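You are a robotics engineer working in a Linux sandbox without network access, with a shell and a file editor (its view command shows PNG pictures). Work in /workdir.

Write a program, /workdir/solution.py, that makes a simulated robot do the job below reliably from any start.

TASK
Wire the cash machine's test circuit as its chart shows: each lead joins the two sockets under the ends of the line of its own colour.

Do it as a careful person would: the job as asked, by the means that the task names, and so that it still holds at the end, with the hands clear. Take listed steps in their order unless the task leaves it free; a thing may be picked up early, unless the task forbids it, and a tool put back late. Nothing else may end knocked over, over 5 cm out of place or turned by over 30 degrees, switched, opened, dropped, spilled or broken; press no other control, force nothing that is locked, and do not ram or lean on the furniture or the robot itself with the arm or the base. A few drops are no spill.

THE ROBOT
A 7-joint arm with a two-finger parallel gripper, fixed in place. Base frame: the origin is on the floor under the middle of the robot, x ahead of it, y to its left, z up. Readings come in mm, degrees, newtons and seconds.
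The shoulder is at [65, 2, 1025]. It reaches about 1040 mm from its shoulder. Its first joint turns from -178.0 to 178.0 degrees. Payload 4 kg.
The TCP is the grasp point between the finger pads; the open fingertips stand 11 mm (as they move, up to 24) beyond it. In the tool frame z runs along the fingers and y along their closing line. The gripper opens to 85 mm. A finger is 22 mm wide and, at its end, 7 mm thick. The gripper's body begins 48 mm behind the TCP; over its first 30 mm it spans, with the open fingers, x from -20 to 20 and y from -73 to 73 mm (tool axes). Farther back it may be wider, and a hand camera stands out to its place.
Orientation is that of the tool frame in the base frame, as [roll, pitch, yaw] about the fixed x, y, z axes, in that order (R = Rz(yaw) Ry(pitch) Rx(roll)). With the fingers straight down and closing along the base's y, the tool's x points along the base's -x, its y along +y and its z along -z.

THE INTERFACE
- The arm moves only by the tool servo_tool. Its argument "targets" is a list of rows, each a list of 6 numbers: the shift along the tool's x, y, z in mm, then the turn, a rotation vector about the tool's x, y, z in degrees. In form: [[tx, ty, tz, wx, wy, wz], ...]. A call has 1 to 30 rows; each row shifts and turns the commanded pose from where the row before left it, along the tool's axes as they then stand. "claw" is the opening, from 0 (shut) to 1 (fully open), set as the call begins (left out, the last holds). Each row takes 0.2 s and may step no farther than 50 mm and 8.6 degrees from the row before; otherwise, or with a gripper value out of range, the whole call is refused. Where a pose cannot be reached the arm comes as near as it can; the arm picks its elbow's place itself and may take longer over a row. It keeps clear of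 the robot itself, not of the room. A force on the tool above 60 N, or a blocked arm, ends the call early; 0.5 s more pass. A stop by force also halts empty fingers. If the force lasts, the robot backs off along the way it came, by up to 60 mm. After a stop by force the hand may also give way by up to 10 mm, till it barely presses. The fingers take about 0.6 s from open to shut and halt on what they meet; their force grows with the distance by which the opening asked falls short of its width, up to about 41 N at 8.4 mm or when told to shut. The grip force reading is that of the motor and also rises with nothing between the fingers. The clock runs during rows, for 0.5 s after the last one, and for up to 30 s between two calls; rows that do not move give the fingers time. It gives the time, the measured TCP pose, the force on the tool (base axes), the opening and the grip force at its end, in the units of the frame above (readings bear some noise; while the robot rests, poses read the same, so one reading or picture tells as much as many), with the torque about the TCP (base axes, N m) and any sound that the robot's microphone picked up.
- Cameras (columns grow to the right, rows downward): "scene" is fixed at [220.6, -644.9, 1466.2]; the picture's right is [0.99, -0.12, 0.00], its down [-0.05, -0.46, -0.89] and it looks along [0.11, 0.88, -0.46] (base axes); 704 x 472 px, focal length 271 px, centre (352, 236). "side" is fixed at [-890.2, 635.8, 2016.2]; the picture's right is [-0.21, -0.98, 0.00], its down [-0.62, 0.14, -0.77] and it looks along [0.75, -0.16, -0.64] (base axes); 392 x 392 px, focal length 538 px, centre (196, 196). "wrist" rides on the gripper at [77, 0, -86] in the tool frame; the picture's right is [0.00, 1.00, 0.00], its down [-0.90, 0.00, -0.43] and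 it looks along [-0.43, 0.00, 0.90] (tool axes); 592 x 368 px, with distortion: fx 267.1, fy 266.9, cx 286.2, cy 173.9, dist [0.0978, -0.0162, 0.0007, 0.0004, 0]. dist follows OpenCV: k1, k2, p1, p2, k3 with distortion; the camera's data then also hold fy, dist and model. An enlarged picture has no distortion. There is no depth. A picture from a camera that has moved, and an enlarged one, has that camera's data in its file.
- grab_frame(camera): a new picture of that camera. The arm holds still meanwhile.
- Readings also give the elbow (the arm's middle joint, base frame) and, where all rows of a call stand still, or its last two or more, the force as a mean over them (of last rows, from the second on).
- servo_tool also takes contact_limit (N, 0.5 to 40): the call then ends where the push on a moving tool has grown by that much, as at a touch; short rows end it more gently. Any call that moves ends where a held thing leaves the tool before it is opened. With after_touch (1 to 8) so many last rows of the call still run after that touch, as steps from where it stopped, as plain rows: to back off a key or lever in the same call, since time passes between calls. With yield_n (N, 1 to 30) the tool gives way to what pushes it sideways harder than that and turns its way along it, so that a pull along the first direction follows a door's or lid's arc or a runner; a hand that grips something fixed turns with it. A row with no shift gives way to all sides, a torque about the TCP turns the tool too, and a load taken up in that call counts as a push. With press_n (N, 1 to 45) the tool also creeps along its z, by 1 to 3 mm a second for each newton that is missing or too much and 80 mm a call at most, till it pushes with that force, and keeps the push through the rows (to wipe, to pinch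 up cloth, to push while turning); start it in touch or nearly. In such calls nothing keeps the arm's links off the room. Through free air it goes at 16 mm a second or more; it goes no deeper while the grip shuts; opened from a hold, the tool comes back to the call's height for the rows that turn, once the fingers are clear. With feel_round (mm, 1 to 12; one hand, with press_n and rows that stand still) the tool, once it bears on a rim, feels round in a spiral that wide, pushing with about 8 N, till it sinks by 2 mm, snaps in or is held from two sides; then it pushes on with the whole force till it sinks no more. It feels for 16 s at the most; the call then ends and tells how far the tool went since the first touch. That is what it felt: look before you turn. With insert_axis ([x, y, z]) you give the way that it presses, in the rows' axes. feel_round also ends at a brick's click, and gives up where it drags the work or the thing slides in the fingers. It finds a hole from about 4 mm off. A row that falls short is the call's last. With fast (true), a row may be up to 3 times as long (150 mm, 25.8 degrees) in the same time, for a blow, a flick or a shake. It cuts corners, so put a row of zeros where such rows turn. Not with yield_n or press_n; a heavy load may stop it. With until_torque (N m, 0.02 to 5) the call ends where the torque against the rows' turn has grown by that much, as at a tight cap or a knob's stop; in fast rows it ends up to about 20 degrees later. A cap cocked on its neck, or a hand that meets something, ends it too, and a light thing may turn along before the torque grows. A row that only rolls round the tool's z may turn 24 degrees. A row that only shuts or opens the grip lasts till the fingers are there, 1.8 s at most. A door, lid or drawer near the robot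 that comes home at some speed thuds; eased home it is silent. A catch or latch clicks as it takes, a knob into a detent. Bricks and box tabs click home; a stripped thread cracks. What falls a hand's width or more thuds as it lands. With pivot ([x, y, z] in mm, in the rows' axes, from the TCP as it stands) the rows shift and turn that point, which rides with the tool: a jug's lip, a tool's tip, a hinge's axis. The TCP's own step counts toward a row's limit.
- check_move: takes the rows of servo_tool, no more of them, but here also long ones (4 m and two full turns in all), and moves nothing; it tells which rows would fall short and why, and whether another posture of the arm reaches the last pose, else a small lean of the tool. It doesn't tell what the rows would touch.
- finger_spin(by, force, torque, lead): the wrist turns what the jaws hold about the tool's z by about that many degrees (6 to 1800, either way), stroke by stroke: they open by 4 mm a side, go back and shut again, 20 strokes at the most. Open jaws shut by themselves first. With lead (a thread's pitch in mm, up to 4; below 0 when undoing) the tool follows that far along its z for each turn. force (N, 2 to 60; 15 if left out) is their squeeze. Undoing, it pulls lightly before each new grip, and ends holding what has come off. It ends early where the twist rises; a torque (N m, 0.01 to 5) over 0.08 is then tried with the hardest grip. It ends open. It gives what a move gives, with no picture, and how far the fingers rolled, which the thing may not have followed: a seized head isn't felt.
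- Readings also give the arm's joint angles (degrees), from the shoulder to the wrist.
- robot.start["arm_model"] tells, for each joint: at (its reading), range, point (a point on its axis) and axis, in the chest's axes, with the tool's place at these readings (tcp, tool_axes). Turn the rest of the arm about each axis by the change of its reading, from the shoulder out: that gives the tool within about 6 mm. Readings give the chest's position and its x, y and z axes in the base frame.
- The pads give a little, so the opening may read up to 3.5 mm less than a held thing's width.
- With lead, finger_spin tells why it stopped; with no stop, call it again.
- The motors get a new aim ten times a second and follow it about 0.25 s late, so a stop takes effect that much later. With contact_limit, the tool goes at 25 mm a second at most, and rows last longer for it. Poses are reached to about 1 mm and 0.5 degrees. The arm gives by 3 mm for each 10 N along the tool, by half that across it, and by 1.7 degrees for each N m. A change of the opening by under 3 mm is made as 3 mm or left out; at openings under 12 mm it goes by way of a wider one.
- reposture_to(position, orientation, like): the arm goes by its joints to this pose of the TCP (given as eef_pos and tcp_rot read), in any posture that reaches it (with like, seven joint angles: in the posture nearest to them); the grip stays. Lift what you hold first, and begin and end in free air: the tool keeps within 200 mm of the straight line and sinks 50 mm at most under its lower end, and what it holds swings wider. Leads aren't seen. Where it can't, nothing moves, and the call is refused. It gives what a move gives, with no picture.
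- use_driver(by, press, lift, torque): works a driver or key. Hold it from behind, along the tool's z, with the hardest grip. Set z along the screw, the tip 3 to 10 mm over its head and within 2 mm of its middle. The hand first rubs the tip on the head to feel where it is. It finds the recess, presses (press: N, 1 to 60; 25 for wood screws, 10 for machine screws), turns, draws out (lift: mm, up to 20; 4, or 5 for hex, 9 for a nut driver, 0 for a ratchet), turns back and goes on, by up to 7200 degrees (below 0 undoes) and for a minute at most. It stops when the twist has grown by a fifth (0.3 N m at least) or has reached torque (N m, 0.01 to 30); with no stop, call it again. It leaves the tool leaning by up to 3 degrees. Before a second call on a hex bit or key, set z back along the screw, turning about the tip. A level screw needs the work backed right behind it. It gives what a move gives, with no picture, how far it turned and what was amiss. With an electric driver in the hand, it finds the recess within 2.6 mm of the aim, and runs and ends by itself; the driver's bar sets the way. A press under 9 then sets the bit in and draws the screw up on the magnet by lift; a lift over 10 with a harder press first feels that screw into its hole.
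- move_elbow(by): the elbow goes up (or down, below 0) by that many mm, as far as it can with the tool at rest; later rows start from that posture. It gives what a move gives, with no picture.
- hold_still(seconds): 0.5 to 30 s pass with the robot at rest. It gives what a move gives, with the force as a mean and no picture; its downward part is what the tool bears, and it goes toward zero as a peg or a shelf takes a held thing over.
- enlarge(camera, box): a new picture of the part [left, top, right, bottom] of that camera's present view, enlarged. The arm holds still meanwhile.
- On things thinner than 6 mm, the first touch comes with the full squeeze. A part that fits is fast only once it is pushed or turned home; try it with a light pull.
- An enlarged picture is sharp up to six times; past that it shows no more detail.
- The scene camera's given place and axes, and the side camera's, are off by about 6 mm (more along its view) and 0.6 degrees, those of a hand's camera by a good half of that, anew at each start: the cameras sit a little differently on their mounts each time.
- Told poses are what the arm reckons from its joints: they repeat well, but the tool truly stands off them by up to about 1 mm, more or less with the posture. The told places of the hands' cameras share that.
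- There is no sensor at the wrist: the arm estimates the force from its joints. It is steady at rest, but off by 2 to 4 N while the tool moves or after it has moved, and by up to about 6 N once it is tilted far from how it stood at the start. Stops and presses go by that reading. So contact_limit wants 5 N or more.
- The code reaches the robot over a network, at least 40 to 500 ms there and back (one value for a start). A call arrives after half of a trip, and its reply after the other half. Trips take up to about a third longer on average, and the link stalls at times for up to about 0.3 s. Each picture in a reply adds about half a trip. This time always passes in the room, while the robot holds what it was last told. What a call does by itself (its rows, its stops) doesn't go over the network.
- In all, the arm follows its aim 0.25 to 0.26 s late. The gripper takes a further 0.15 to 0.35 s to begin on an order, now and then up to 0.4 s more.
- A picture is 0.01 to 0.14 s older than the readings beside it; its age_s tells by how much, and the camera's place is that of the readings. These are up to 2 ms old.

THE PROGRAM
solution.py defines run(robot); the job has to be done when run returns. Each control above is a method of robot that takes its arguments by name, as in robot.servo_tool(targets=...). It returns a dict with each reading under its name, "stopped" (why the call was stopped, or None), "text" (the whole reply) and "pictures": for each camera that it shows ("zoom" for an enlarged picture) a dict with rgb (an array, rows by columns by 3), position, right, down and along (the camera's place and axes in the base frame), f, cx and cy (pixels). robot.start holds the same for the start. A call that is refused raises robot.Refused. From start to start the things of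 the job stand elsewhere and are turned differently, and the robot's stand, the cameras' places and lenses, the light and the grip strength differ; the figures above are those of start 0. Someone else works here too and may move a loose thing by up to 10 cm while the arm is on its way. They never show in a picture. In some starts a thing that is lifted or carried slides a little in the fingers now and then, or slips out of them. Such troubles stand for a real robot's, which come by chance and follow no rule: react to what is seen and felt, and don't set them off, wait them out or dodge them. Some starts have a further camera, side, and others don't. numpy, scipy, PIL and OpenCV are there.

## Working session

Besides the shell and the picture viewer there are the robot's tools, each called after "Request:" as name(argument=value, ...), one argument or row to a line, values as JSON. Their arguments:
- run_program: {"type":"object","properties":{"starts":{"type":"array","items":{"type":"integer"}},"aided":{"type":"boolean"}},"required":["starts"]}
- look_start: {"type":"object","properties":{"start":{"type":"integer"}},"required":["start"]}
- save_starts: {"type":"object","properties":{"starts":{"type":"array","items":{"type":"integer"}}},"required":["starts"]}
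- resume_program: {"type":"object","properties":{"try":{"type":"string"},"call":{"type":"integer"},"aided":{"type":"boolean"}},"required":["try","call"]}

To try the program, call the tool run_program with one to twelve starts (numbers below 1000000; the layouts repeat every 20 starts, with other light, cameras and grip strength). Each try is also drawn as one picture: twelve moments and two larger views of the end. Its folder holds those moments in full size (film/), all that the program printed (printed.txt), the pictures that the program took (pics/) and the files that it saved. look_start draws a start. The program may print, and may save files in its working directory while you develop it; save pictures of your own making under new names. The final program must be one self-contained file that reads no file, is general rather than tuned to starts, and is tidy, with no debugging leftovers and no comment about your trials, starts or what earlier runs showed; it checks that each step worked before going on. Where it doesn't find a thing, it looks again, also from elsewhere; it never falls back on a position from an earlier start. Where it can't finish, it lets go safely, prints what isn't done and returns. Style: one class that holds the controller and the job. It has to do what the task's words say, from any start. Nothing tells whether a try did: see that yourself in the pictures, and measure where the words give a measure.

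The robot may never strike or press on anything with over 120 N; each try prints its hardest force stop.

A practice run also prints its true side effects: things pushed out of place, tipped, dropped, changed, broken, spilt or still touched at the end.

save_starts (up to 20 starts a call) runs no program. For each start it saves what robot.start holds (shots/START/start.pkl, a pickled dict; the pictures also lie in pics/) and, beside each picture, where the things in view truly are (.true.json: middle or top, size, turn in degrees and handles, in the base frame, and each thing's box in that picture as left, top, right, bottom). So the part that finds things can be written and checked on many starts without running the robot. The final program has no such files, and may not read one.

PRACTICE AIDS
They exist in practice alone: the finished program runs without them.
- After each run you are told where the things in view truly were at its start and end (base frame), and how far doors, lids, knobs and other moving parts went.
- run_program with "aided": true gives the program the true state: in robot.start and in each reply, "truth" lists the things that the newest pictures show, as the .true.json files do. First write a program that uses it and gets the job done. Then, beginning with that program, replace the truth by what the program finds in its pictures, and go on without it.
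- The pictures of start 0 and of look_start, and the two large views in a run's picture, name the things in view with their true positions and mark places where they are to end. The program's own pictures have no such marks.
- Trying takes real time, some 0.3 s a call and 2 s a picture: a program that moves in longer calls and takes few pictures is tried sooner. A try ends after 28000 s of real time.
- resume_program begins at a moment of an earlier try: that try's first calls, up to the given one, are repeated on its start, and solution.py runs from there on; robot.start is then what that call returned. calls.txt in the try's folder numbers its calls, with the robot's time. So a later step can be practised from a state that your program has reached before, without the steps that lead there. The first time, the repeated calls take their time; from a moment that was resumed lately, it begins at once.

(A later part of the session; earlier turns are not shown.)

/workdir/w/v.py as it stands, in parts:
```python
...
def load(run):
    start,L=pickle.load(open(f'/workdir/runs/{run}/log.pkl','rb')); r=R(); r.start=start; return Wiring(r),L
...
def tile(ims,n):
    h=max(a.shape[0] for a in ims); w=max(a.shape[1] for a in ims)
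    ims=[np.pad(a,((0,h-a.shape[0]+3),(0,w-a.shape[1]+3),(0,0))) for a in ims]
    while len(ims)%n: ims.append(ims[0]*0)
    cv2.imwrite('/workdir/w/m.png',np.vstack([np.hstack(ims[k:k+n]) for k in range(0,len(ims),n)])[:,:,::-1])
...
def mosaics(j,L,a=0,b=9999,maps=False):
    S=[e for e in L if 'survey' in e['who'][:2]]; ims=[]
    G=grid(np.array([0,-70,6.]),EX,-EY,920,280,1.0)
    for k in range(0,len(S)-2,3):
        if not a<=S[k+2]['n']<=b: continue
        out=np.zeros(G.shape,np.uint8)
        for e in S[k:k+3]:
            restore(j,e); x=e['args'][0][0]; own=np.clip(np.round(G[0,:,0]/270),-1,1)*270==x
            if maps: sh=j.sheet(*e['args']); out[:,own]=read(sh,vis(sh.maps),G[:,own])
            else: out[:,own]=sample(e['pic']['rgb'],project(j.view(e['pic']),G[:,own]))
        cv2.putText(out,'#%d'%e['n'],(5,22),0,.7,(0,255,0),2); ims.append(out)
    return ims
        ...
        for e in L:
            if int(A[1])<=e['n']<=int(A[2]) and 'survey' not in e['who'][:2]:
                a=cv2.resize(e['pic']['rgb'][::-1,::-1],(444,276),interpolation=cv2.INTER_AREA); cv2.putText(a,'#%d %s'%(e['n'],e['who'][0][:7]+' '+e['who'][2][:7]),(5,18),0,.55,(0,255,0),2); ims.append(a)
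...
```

View /workdir/w/m.png

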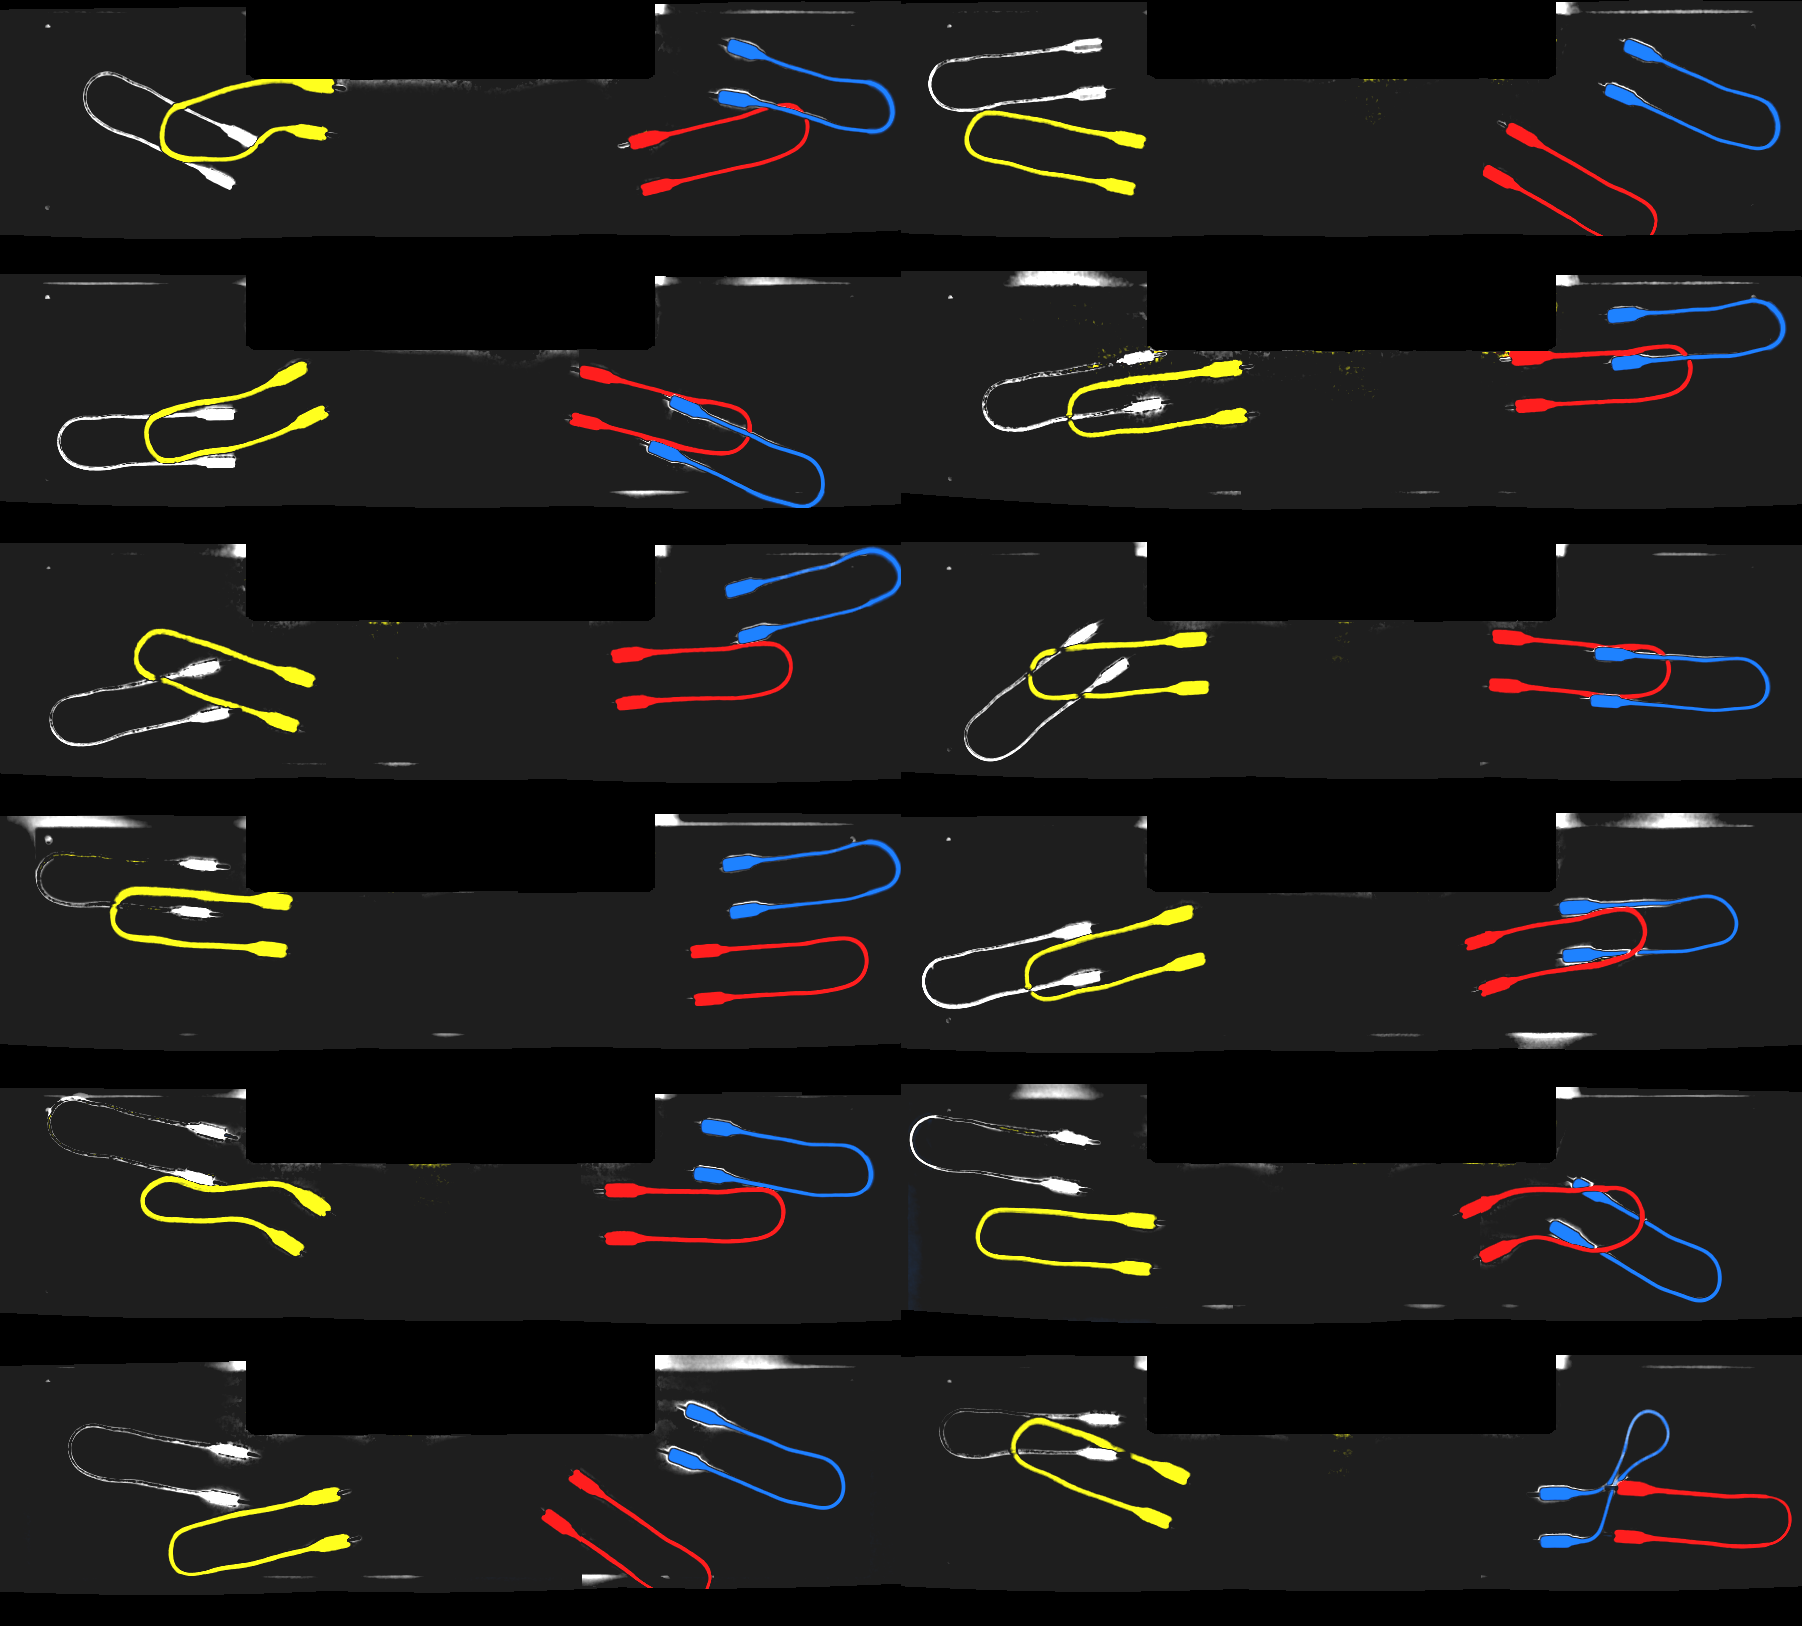

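```bash
cd /workdir/w && sed -i "s/'survey' in e\['who'\]\[:2\]/'survey' in e['who'][:3]/; s/'survey' not in e\['who'\]\[:2\]/'survey' not in e['who'][:3]/" v.py && rm m.png && python3 v.py 014_start5 && echo ok
```

```text
ok
```

Request:
run_program(
  starts=[0,1,2,3,4,6,7,8,9],
)

```text
start 0: the program ran to its end; ended at 869 s after 556 calls; force stops 0; side effects: tc black lead a on the floor; tc black lead b on the floor; picture: runs/015_start0/film.png
truly, at the start (base frame, mm): red lead middle [611.0, 125.0, 758.0]; red plug middle [514.0, 155.0, 762.0], turned 59.0 degrees; red plug middle [539.0, 196.0, 762.0], turned 59.0 degrees; yellow lead middle [257.0, 506.0, 762.0]; yellow plug middle [312.0, 434.0, 762.0], turned 37.0 degrees; yellow plug middle [351.0, 463.0, 762.0], turned 37.0 degrees; black lead middle [206.0, 566.0, 758.0]; black plug middle [214.0, 465.0, 762.0], turned 18.0 degrees; black plug middle [260.0, 479.0, 762.0], turned 18.0 degrees; blue lead middle [702.0, 93.0, 759.0]; blue plug middle [631.0, 164.0, 763.0], turned 31.0 degrees; blue plug middle [673.0, 193.0, 762.0], turned 26.0 degrees
truly, at the end (base frame, mm): red lead middle [329.0, 315.0, 761.0]; red plug middle [240.0, 372.0, 746.0], turned 36.0 degrees; red plug middle [390.0, 421.0, 786.0], turned -44.0 degrees; yellow lead middle [354.0, 332.0, 774.0]; yellow plug middle [458.0, 353.0, 786.0], turned 135.0 degrees; yellow plug middle [356.0, 455.0, 786.0], turned 137.0 degrees; black lead middle [246.0, 359.0, 6.0]; black plug middle [268.0, 252.0, 6.0], turned 176.0 degrees; black plug middle [205.0, 269.0, 6.0], turned 178.0 degrees; blue lead middle [456.0, 252.0, 779.0]; blue plug middle [492.0, 319.0, 786.0], turned -50.0 degrees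; blue plug middle [560.0, 251.0, 786.0], turned -44.0 degrees
seated 6 red yel red bla yel blu bla blu  {'survey': '0/41', 'free': '5/8', 'plug_in': '7/8', 'push_home': '10/10', 'check_socket': '6/7'} feel 0 cpu 44

start 1: the program ran to its end; ended at 457 s after 284 calls; force stops 0; side effects: none; picture: runs/015_start1/film.png
truly, at the start (base frame, mm): red lead middle [530.0, 45.0, 758.0]; red plug middle [480.0, 134.0, 762.0], turned 15.0 degrees; red plug middle [527.0, 147.0, 762.0], turned 15.0 degrees; yellow lead middle [174.0, 486.0, 758.0]; yellow plug middle [208.0, 390.0, 762.0], turned 33.0 degrees; yellow plug middle [248.0, 416.0, 762.0], turned 33.0 degrees; black lead middle [194.0, 558.0, 758.0]; black plug middle [255.0, 477.0, 762.0], turned 50.0 degrees; black plug middle [285.0, 513.0, 762.0], turned 50.0 degrees; blue lead middle [684.0, 24.0, 758.0]; blue plug middle [624.0, 106.0, 762.0], turned 22.0 degrees; blue plug middle [668.0, 124.0, 762.0], turned 22.0 degrees
truly, at the end (base frame, mm): red lead middle [289.0, 316.0, 769.0]; red plug middle [322.0, 418.0, 786.0], turned -44.0 degrees; red plug middle [390.0, 350.0, 786.0], turned 24.0 degrees; yellow lead middle [342.0, 268.0, 770.0]; yellow plug middle [458.0, 282.0, 786.0], turned 137.0 degrees; yellow plug middle [356.0, 384.0, 786.0], turned 137.0 degrees; black lead middle [420.0, 210.0, 773.0]; black plug middle [424.0, 316.0, 786.0], turned 136.0 degrees; black plug middle [526.0, 214.0, 786.0], turned 136.0 degrees; blue lead middle [456.0, 174.0, 776.0]; blue plug middle [492.0, 248.0, 786.0], turned -43.0 degrees; blue plug middle [560.0, 181.0, 786.0], turned -44.0 degrees
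seated 8 red yel red bla yel blu bla blu  {'survey': '0/10', 'free': '1/1', 'plug_in': '8/8', 'push_home': '8/8', 'check_socket': '16/16'} feel 0 cpu 16

start 2: the program ran to its end; ended at 806 s after 425 calls; force stops 0; side effects: none; picture: runs/015_start2/film.png
truly, at the start (base frame, mm): red lead middle [633.0, 231.0, 758.0]; red plug middle [560.0, 302.0, 762.0], turned 32.0 degrees; red plug middle [601.0, 327.0, 762.0], turned 31.0 degrees; yellow lead middle [294.0, 561.0, 759.0]; yellow plug middle [375.0, 495.0, 762.0], turned 72.0 degrees; yellow plug middle [390.0, 541.0, 762.0], turned 72.0 degrees; black lead middle [222.0, 613.0, 758.0]; black plug middle [277.0, 527.0, 762.0], turned 46.0 degrees; black plug middle [311.0, 562.0, 762.0], turned 46.0 degrees; blue lead middle [655.0, 142.0, 759.0]; blue plug middle [596.0, 226.0, 762.0], turned 22.0 degrees; blue plug middle [642.0, 243.0, 762.0], turned 19.0 degrees
truly, at the end (base frame, mm): red lead middle [373.0, 448.0, 769.0]; red plug middle [393.0, 559.0, 786.0], turned -44.0 degrees; red plug middle [461.0, 492.0, 786.0], turned -43.0 degrees; yellow lead middle [404.0, 425.0, 774.0]; yellow plug middle [529.0, 424.0, 786.0], turned 136.0 degrees; yellow plug middle [427.0, 526.0, 786.0], turned 136.0 degrees; black lead middle [481.0, 341.0, 770.0]; black plug middle [596.0, 356.0, 786.0], turned 137.0 degrees; black plug middle [495.0, 458.0, 786.0], turned 135.0 degrees; blue lead middle [331.0, 346.0, 610.0]; blue plug middle [341.0, 342.0, 435.0], turned -70.0 degrees; blue plug middle [354.0, 398.0, 759.0], turned -146.0 degrees
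seated 6 red yel red bla yel blu bla blu  {'survey': '0/41', 'free': '2/34', 'plug_in': '6/6', 'push_home': '6/6', 'check_socket': '6/6'} feel 0 cpu 38

start 3: the program ran to its end; ended at 804 s after 476 calls; force stops 0; side effects: none; picture: runs/015_start3/film.png
truly, at the start (base frame, mm): red lead middle [588.0, 129.0, 758.0]; red plug middle [497.0, 175.0, 762.0], turned 50.0 degrees; red plug middle [528.0, 211.0, 762.0], turned 50.0 degrees; yellow lead middle [218.0, 455.0, 758.0]; yellow plug middle [281.0, 376.0, 762.0], turned 52.0 degrees; yellow plug middle [311.0, 414.0, 762.0], turned 52.0 degrees; black lead middle [162.0, 521.0, 760.0]; black plug middle [229.0, 444.0, 762.0], turned 54.0 degrees; black plug middle [257.0, 483.0, 762.0], turned 54.0 degrees; blue lead middle [686.0, 94.0, 759.0]; blue plug middle [594.0, 138.0, 763.0], turned 47.0 degrees; blue plug middle [625.0, 175.0, 762.0], turned 50.0 degrees
truly, at the end (base frame, mm): red lead middle [250.0, 355.0, 769.0]; red plug middle [286.0, 453.0, 786.0], turned -44.0 degrees; red plug middle [355.0, 386.0, 786.0], turned -39.0 degrees; yellow lead middle [323.0, 293.0, 774.0]; yellow plug middle [423.0, 318.0, 786.0], turned 137.0 degrees; yellow plug middle [321.0, 419.0, 786.0], turned 137.0 degrees; black lead middle [429.0, 266.0, 774.0]; black plug middle [490.0, 250.0, 786.0], turned 135.0 degrees; black plug middle [389.0, 352.0, 786.0], turned 139.0 degrees; blue lead middle [410.0, 207.0, 772.0]; blue plug middle [456.0, 284.0, 786.0], turned -45.0 degrees; blue plug middle [524.0, 216.0, 786.0], turned -43.0 degrees
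seated 8 red yel red bla yel blu bla blu  {'survey': '0/21', 'free': '7/12', 'plug_in': '8/8', 'push_home': '8/8', 'check_socket': '16/16'} feel 0 cpu 40

start 4: the program ran to its end; ended at 1221 s after 572 calls; force stops 0; side effects: none; picture: runs/015_start4/film.png
truly, at the start (base frame, mm): red lead middle [654.0, 77.0, 759.0]; red plug middle [560.0, 116.0, 762.0], turned 54.0 degrees; red plug middle [588.0, 156.0, 762.0], turned 54.0 degrees; yellow lead middle [250.0, 507.0, 758.0]; yellow plug middle [279.0, 424.0, 762.0], turned 13.0 degrees; yellow plug middle [326.0, 435.0, 762.0], turned 13.0 degrees; black lead middle [212.0, 597.0, 758.0]; black plug middle [277.0, 519.0, 762.0], turned 53.0 degrees; black plug middle [306.0, 557.0, 762.0], turned 53.0 degrees; blue lead middle [714.0, 44.0, 759.0]; blue plug middle [664.0, 133.0, 763.0], turned 12.0 degrees; blue plug middle [710.0, 146.0, 762.0], turned 16.0 degrees
truly, at the end (base frame, mm): red lead middle [370.0, 314.0, 776.0]; red plug middle [358.0, 453.0, 786.0], turned -49.0 degrees; red plug middle [374.0, 288.0, 768.0], turned 42.0 degrees; yellow lead middle [383.0, 300.0, 770.0]; yellow plug middle [493.0, 318.0, 786.0], turned 135.0 degrees; yellow plug middle [391.0, 419.0, 786.0], turned 135.0 degrees; black lead middle [359.0, 327.0, 768.0]; black plug middle [324.0, 435.0, 762.0], turned -163.0 degrees; black plug middle [459.0, 352.0, 786.0], turned 136.0 degrees; blue lead middle [478.0, 218.0, 780.0]; blue plug middle [527.0, 284.0, 786.0], turned -44.0 degrees; blue plug middle [595.0, 216.0, 786.0], turned -45.0 degrees
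seated 6 red yel red bla yel blu bla blu  {'survey': '0/41', 'free': '4/22', 'plug_in': '6/6', 'push_home': '6/6', 'check_socket': '6/6'} feel 0 cpu 62

start 6: the program ran to its end; ended at 1920 s after 1050 calls; force stops 0; side effects: none; picture: runs/015_start6/film.png
truly, at the start (base frame, mm): red lead middle [712.0, 39.0, 758.0]; red plug middle [621.0, 85.0, 762.0], turned 51.0 degrees; red plug middle [651.0, 122.0, 762.0], turned 51.0 degrees; yellow lead middle [343.0, 414.0, 758.0]; yellow plug middle [363.0, 314.0, 762.0], turned 26.0 degrees; yellow plug middle [407.0, 335.0, 762.0], turned 26.0 degrees; black lead middle [251.0, 443.0, 759.0]; black plug middle [321.0, 369.0, 762.0], turned 57.0 degrees; black plug middle [347.0, 409.0, 763.0], turned 54.0 degrees; blue lead middle [852.0, 21.0, 758.0]; blue plug middle [754.0, 48.0, 762.0], turned 61.0 degrees; blue plug middle [778.0, 90.0, 762.0], turned 61.0 degrees
truly, at the end (base frame, mm): red lead middle [393.0, 281.0, 772.0]; red plug middle [428.0, 383.0, 786.0], turned -43.0 degrees; red plug middle [496.0, 315.0, 786.0], turned -41.0 degrees; yellow lead middle [445.0, 236.0, 771.0]; yellow plug middle [564.0, 247.0, 786.0], turned 137.0 degrees; yellow plug middle [462.0, 349.0, 786.0], turned 137.0 degrees; black lead middle [444.0, 195.0, 762.0]; black plug middle [353.0, 236.0, 749.0], turned -171.0 degrees; black plug middle [530.0, 281.0, 786.0], turned 137.0 degrees; blue lead middle [852.0, 21.0, 758.0]; blue plug middle [754.0, 48.0, 762.0], turned 61.0 degrees; blue plug middle [778.0, 90.0, 762.0], turned 61.0 degrees
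seated 5 red yel red bla yel blu bla blu  {'survey': '0/41', 'free': '1/28', 'plug_in': '5/5', 'push_home': '5/5', 'check_socket': '5/5'} feel 0 cpu 60

start 7: the program ran to its end; ended at 619 s after 368 calls; force stops 0; side effects: none; picture: runs/015_start7/film.png
truly, at the start (base frame, mm): red lead middle [697.0, 128.0, 758.0]; red plug middle [614.0, 187.0, 762.0], turned 41.0 degrees; red plug middle [650.0, 219.0, 762.0], turned 41.0 degrees; yellow lead middle [337.0, 487.0, 758.0]; yellow plug middle [395.0, 403.0, 762.0], turned 48.0 degrees; yellow plug middle [427.0, 439.0, 762.0], turned 49.0 degrees; black lead middle [256.0, 510.0, 760.0]; black plug middle [353.0, 472.0, 763.0], turned 77.0 degrees; black plug middle [356.0, 520.0, 763.0], turned 75.0 degrees; blue lead middle [758.0, 47.0, 759.0]; blue plug middle [674.0, 105.0, 762.0], turned 42.0 degrees; blue plug middle [710.0, 135.0, 763.0], turned 38.0 degrees
truly, at the end (base frame, mm): red lead middle [397.0, 350.0, 769.0]; red plug middle [428.0, 453.0, 786.0], turned -44.0 degrees; red plug middle [496.0, 386.0, 786.0], turned -45.0 degrees; yellow lead middle [448.0, 304.0, 770.0]; yellow plug middle [564.0, 318.0, 786.0], turned 136.0 degrees; yellow plug middle [462.0, 420.0, 786.0], turned 136.0 degrees; black lead middle [515.0, 237.0, 769.0]; black plug middle [632.0, 250.0, 786.0], turned 135.0 degrees; black plug middle [530.0, 352.0, 786.0], turned 136.0 degrees; blue lead middle [632.0, 222.0, 777.0]; blue plug middle [666.0, 216.0, 786.0], turned 134.0 degrees; blue plug middle [598.0, 284.0, 786.0], turned -41.0 degrees
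seated 8 red yel red bla yel blu bla blu  {'survey': '0/14', 'free': '3/3', 'plug_in': '8/10', 'push_home': '8/9', 'check_socket': '16/16'} feel 2 cpu 22

start 8: the program ran to its end; ended at 654 s after 430 calls; force stops 0; side effects: none; picture: runs/015_start8/film.png
truly, at the start (base frame, mm): red lead middle [608.0, 135.0, 758.0]; red plug middle [525.0, 177.0, 762.0], turned 63.0 degrees; red plug middle [546.0, 220.0, 762.0], turned 63.0 degrees; yellow lead middle [194.0, 555.0, 758.0]; yellow plug middle [217.0, 456.0, 762.0], turned 27.0 degrees; yellow plug middle [260.0, 478.0, 762.0], turned 27.0 degrees; black lead middle [267.0, 519.0, 760.0]; black plug middle [310.0, 424.0, 762.0], turned 45.0 degrees; black plug middle [344.0, 458.0, 762.0], turned 45.0 degrees; blue lead middle [756.0, 77.0, 758.0]; blue plug middle [663.0, 119.0, 762.0], turned 52.0 degrees; blue plug middle [693.0, 156.0, 762.0], turned 52.0 degrees
truly, at the end (base frame, mm): red lead middle [316.0, 361.0, 771.0]; red plug middle [357.0, 453.0, 786.0], turned -46.0 degrees; red plug middle [425.0, 386.0, 786.0], turned -39.0 degrees; yellow lead middle [388.0, 298.0, 769.0]; yellow plug middle [493.0, 318.0, 786.0], turned 137.0 degrees; yellow plug middle [391.0, 419.0, 786.0], turned 137.0 degrees; black lead middle [420.0, 273.0, 770.0]; black plug middle [561.0, 250.0, 786.0], turned 137.0 degrees; black plug middle [359.0, 414.0, 762.0], turned -178.0 degrees; blue lead middle [493.0, 182.0, 769.0]; blue plug middle [527.0, 284.0, 786.0], turned -43.0 degrees; blue plug middle [595.0, 216.0, 786.0], turned -40.0 degrees
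seated 7 red yel red bla yel blu bla blu  {'survey': '0/41', 'free': '1/33', 'plug_in': '7/7', 'push_home': '7/7', 'check_socket': '7/7'} feel 0 cpu 37

start 9: the program ran to its end; ended at 867 s after 549 calls; force stops 0; side effects: none; picture: runs/015_start9/film.png
truly, at the start (base frame, mm): red lead middle [631.0, 131.0, 758.0]; red plug middle [540.0, 170.0, 762.0], turned 52.0 degrees; red plug middle [566.0, 211.0, 762.0], turned 51.0 degrees; yellow lead middle [273.0, 516.0, 758.0]; yellow plug middle [286.0, 414.0, 762.0], turned 20.0 degrees; yellow plug middle [330.0, 433.0, 762.0], turned 21.0 degrees; black lead middle [213.0, 566.0, 760.0]; black plug middle [282.0, 489.0, 763.0], turned 54.0 degrees; black plug middle [311.0, 535.0, 762.0], turned 56.0 degrees; blue lead middle [667.0, 51.0, 760.0]; blue plug middle [572.0, 103.0, 762.0], turned 51.0 degrees; blue plug middle [620.0, 137.0, 762.0], turned 45.0 degrees
truly, at the end (base frame, mm): red lead middle [327.0, 349.0, 769.0]; red plug middle [358.0, 453.0, 786.0], turned -43.0 degrees; red plug middle [425.0, 385.0, 786.0], turned -38.0 degrees; yellow lead middle [377.0, 303.0, 770.0]; yellow plug middle [493.0, 318.0, 786.0], turned 136.0 degrees; yellow plug middle [391.0, 419.0, 786.0], turned 137.0 degrees; black lead middle [451.0, 232.0, 768.0]; black plug middle [561.0, 250.0, 786.0], turned 136.0 degrees; black plug middle [459.0, 352.0, 786.0], turned 137.0 degrees; blue lead middle [536.0, 213.0, 777.0]; blue plug middle [595.0, 216.0, 786.0], turned -47.0 degrees; blue plug middle [527.0, 284.0, 786.0], turned 135.0 degrees
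seated 7 red yel red bla yel blu bla blu  {'survey': '0/40', 'free': '3/3', 'plug_in': '9/9', 'push_home': '9/9', 'check_socket': '15/17'} feel 1 cpu 38
```

```bash
cd /workdir/w && cat > v2.py <<'E'
"""python3 v2.py run:first:count ... : mosaics"""
from v import *
ims=[]
for a in sys.argv[1:]:
    run,f,n=a.split(':'); j,L=load(run); M=mosaics(j,L)[int(f):int(f)+int(n)]
    for m in M: cv2.putText(m,run[4:],(90,22),0,.6,(0,255,0),2)
    ims+=[cv2.resize(m,None,fx=.68,fy=.68,interpolation=cv2.INTER_AREA) for m in M]
tile(ims,3)
E
python3 v2.py 015_start0:1:9 015_start2:1:9 015_start4:1:9
```

```text
(no output)
```

View /workdir/w/m.png

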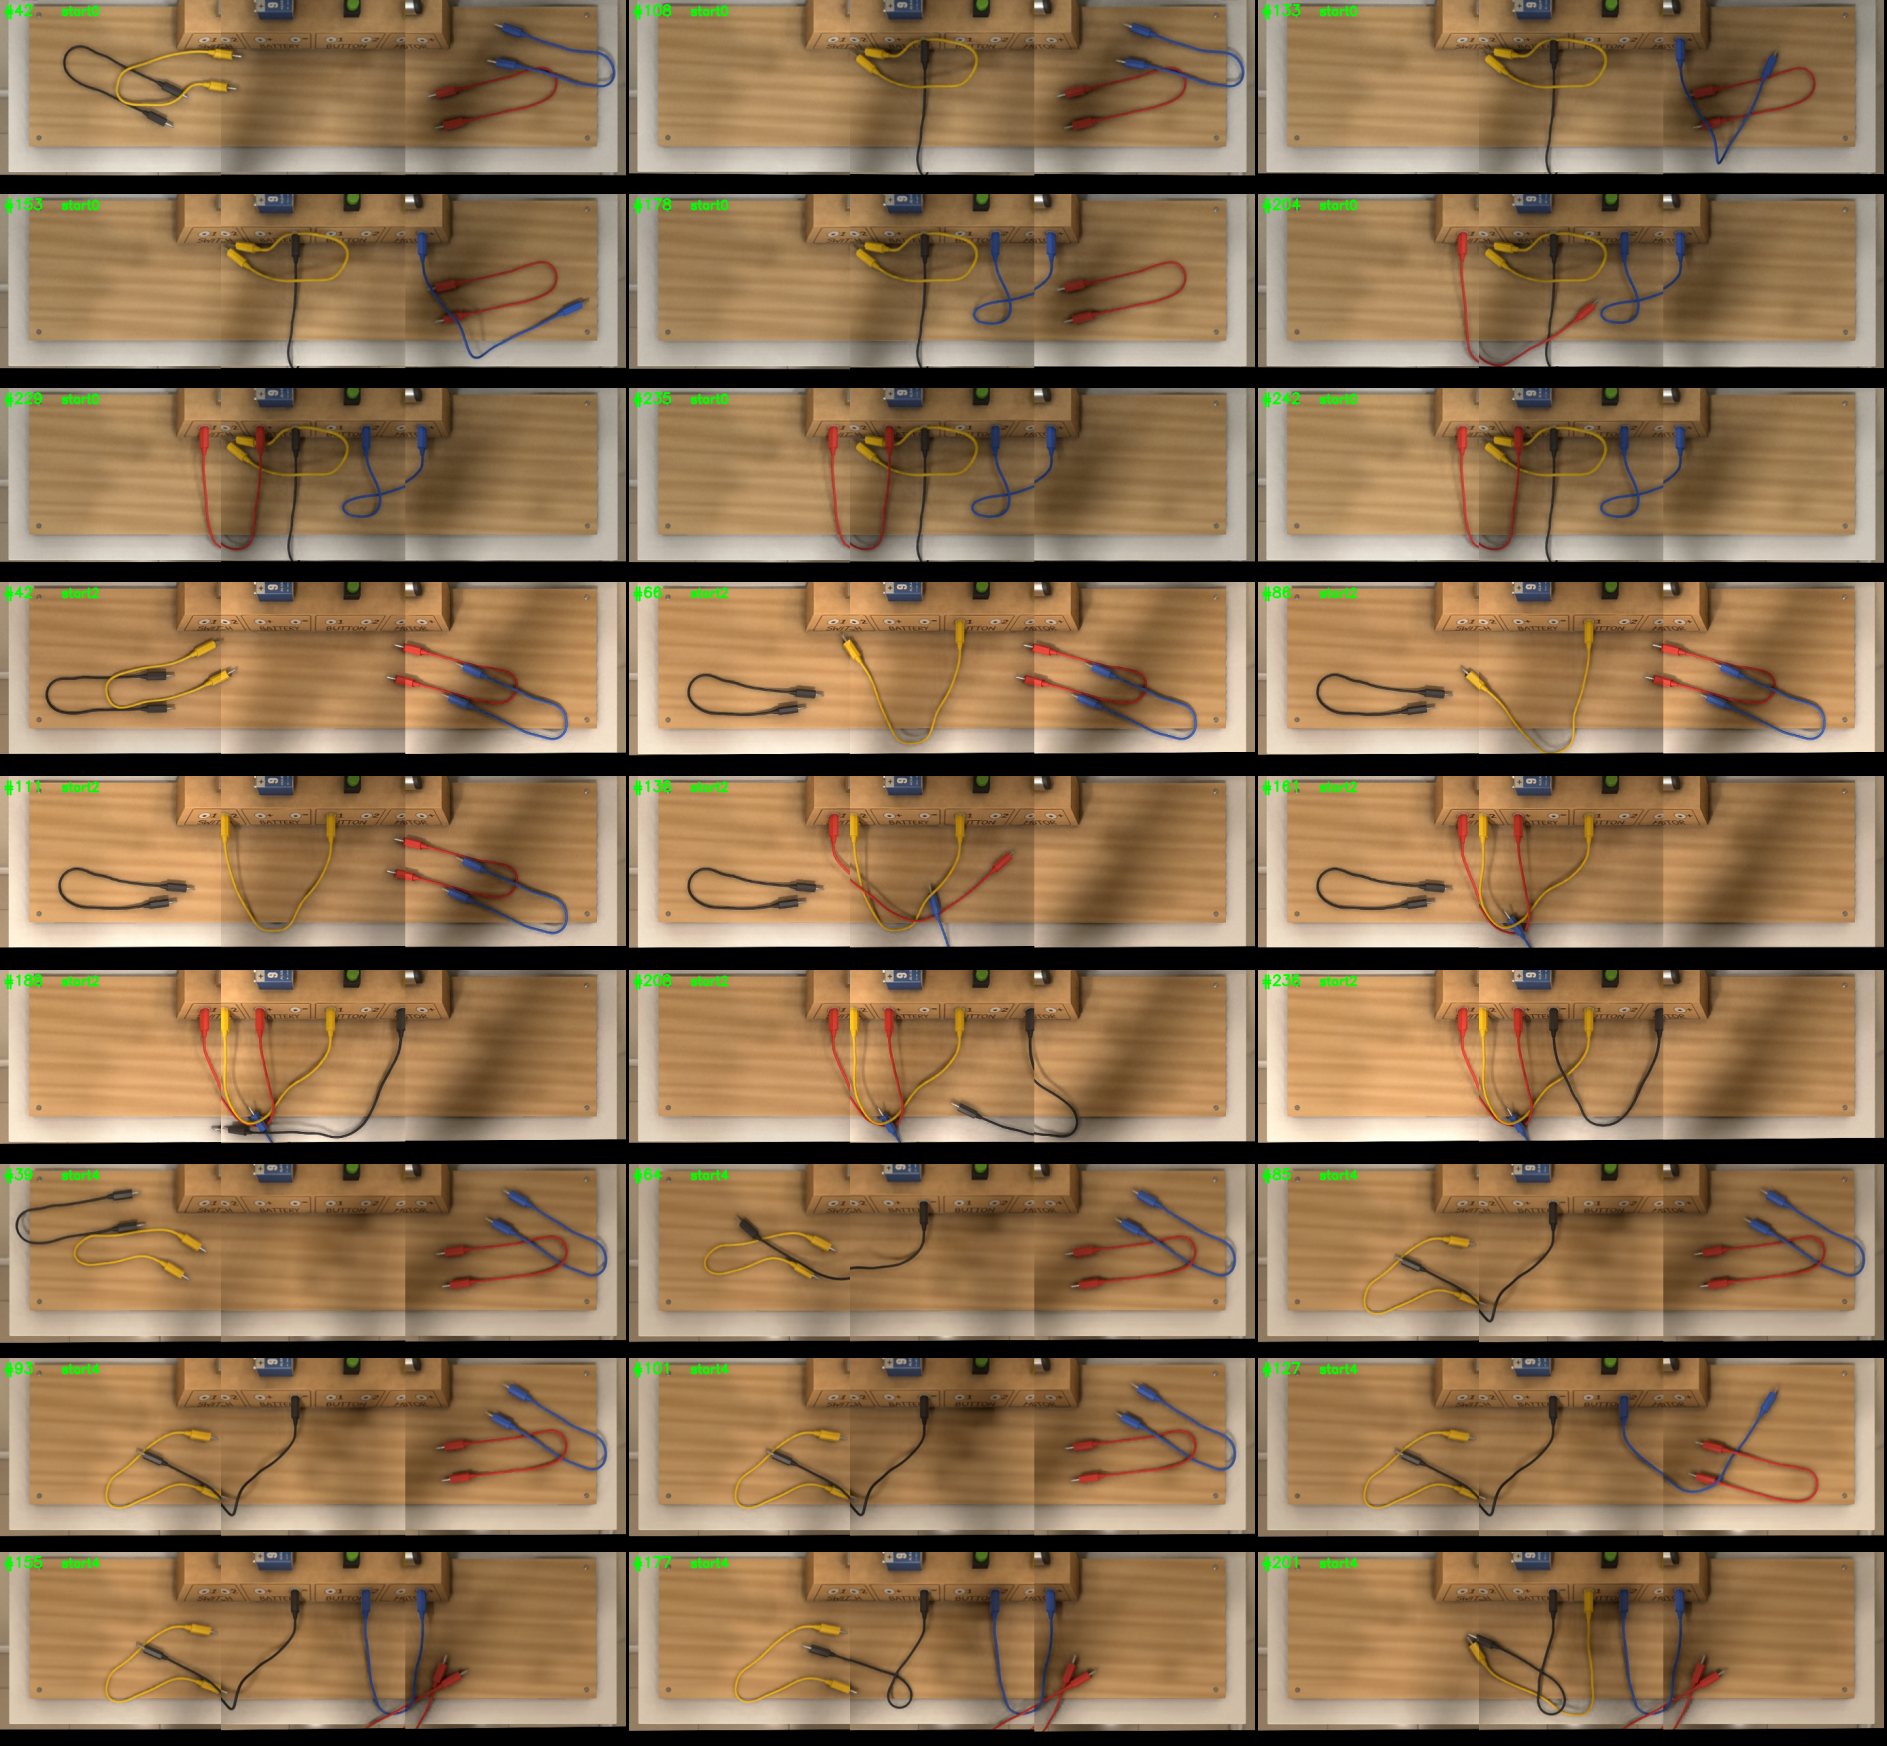

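```bash
cd /workdir/w && python3 v2.py 015_start6:1:9 015_start8:1:9 015_start3:2:12; f(){ grep -v '^    #' ../runs/$1/log.txt | grep -v -e '^> ' -e survey -e open_place -e set_down| cut -c1-130; }; f 015_start0 | sed -n 6,26p; echo; f 015_start9 | tail -22 | head -20; grep -A28 -m1 -n '> free' ../runs/015_start8/log.txt | cut -c1-170 | head -3; grep  -B12 -m1 'free.*False' ../runs/015_start6/log.txt | cut -c1-330
```

```text
< #42 choose  = [black1.07(-210.5,-60.2,6)h-120 3]
  match black1.22(-208.3,-61.3,6)h-118 clutter 0.00
< #48 pinch [[-210.5, -60.1, 6.0] -118.0 24.3] = 12.1
< #50 in_hand [black 18.2] = 6.4
< #52 in_hand [black 18.2] = 4.4
< #56 push_home [3 4.4 18.2] = True
< #60 plug_in [black1.22(-208.3,-61.3,6)h-118 3] = True
  match black1.22(-23.9,-18.6,30)h0 clutter 0.02
< #66 pinch [[-23.9, -21.1, 30.0] 0 48.3] = 12.3
< #70 push_home [3 1.6 18.9] = True
  match black1.22(-23.9,-18.4,30)h0 clutter 0.01
< #80 pinch [[-23.9, -20.9, 30.0] 0 48.3] = 12.3
< #84 push_home [3 2.0 18.6] = True
  match black1.21(-23.9,-18.4,30)h0 clutter 0.00
< #94 pinch [[-23.9, -20.9, 30.0] 0 48.3] = 12.3
< #98 push_home [3 2.4 18.2] = True
< #102 check_socket [3] = False
< #108 choose  = [blue1.29(294.1,25.1,6)h70 7]
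  match blue1.27(291.4,25.7,6)h72 clutter 0.00
< #114 pinch [[293.8, 24.9, 6.0] 72.0 24.3] = 12.1
< #116 in_hand [blue 18.4] = 1.6

< #439 choose  = [black0.76(185.5,-185.0,-10)h90 6]
  match black0.18(162.7,-225.2,-10)h102 clutter 0.00
< #447 choose  = [None None]
< #453 choose  = [black0.71(73.5,-150.0,6)h130 6]
  match black0.62(89.9,-139.8,6)h150 clutter 0.00
< #462 choose  = [None None]
< #468 choose  = [black0.71(71.0,-150.6,6)h130 6]
  match black0.62(90.1,-139.9,6)h148 clutter 0.00
< #477 choose  = [None None]
< #483 choose  = [None None]
< #489 choose  = [None None]
< #495 choose  = [None None]
< #501 choose  = [None None]
< #507 choose  = [None None]
< #513 choose  = [None None]
< #519 choose  = [None None]
< #525 choose  = [None None]
< #532 choose  = [None None]
< #538 choose  = [black0.70(60.7,-153.1,-10)h110 6]
  match black0.59(68.5,-153.0,-10)h130 clutter 0.00
189:> free [black0.97(-140.9,-38.5,6)h50]
190-< #167 free [black0.97(-140.9,-38.5,6)h50] = False
191-    #168 servo_ {'claw': 1.0} t284 p[-269.8, -71.1, 239.4] aim[-270.0, -70.0, 240.0] h0 F[-0.4, -0.1, 0.5] w85.1 j[31, -11] joints allow a turn about the tool's z of:
    #65 servo_ {'claw': 1.0} t129 p[270.3, -69.8, 240.1] aim[270.0, -70.0, 240.0] h0 F[0.4, -0.9, -1.0] w85.2 j[41, 54] joints allow a turn about the tool's z of: [240.0, -130.0]
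< #66 survey [] = {[red1.21(177.2,-38.0,6)h100 red1.19(181.6,-85.2,6)h100] [yellow1.32(-152.5,-59.1,6)h-110 yellow1.30(-167.2,-103.0,6)h-110] [blue1.12(302.8,-16.4,6)h100 blue1.12(290.0,29.4,6)h110] [black0.83(-199.1,-101.7,6)h70]}
< #66 choose  = [black0.83(-199.1,-101.7,6)h70 6]
> free [black0.83(-199.1,-101.7,6)h70]
    #67 servo_ {'claw': 0.23529411764705882} t135 p[-145.0, -126.0, 97.0] aim[-145.2, -125.4, 96.0] h66 F[0.6, -0.6, 1.2] w20.5 j[24, 84] joints allow a turn about the tool's z of: [310.0, -100.0]
    #69 servo_  t137 p[-145.1, -126.1, 43.1] aim[-145.2, -125.4, 42.3] h66 F[1.3, -0.1, 0.9] w20.5 j[21, 88] joints allow a turn about the tool's z of: [310.0, -100.0]
    #70 servo_ {'contact_limit': 6} t139 p[-144.0, -125.8, 30.4] aim[-145.2, -125.4, 24.3] h66 F[1.7, -0.1, 2.1] w20.5 j[20, 88] joints allow a turn about the tool's z of: [310.0, -100.0] | stopped in row 6: the force on the tool changed by as much as was asked; the commanded pose now lies on the row's line, as far along as the 
< #70 pinch [[-145.2, -125.4, 2.0] 66 24.3] = None
    #71 servo_ {'claw': 0.23529411764705882} t140 p[-144.3, -125.8, 30.4] aim[-144.0, -125.8, 30.4] h66 F[1.3, 0.1, 2.0] w20.5 j[20, 88] mean force: [1.01, -0.95, 1.91] | joints allow a turn about the tool's z of: [310.0, -100.0]
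    #72 servo_  t141 p[-144.4, -125.7, 30.4] aim[-144.0, -125.8, 30.4] h66 F[0.7, 0.1, 1.9] w20.5 j[20, 88] mean force: [0.82, -0.65, 1.9] | joints allow a turn about the tool's z of: [310.0, -100.0]
    #73 servo_  t142 p[-145.1, -125.7, 50.6] aim[-144.4, -125.7, 50.4] h66 F[0.1, 0.5, -1.0] w20.5 j[24, 89] joints allow a turn about the tool's z of: [310.0, -100.0]
    #74 servo_  t143 p[-146.2, -124.7, 109.9] aim[-145.1, -125.7, 110.0] h66 F[1.6, -0.4, 0.6] w20.5 j[28, 85] joints allow a turn about the tool's z of: [310.0, -100.0]
< #74 free [black0.83(-199.1,-101.7,6)h70] = False
```

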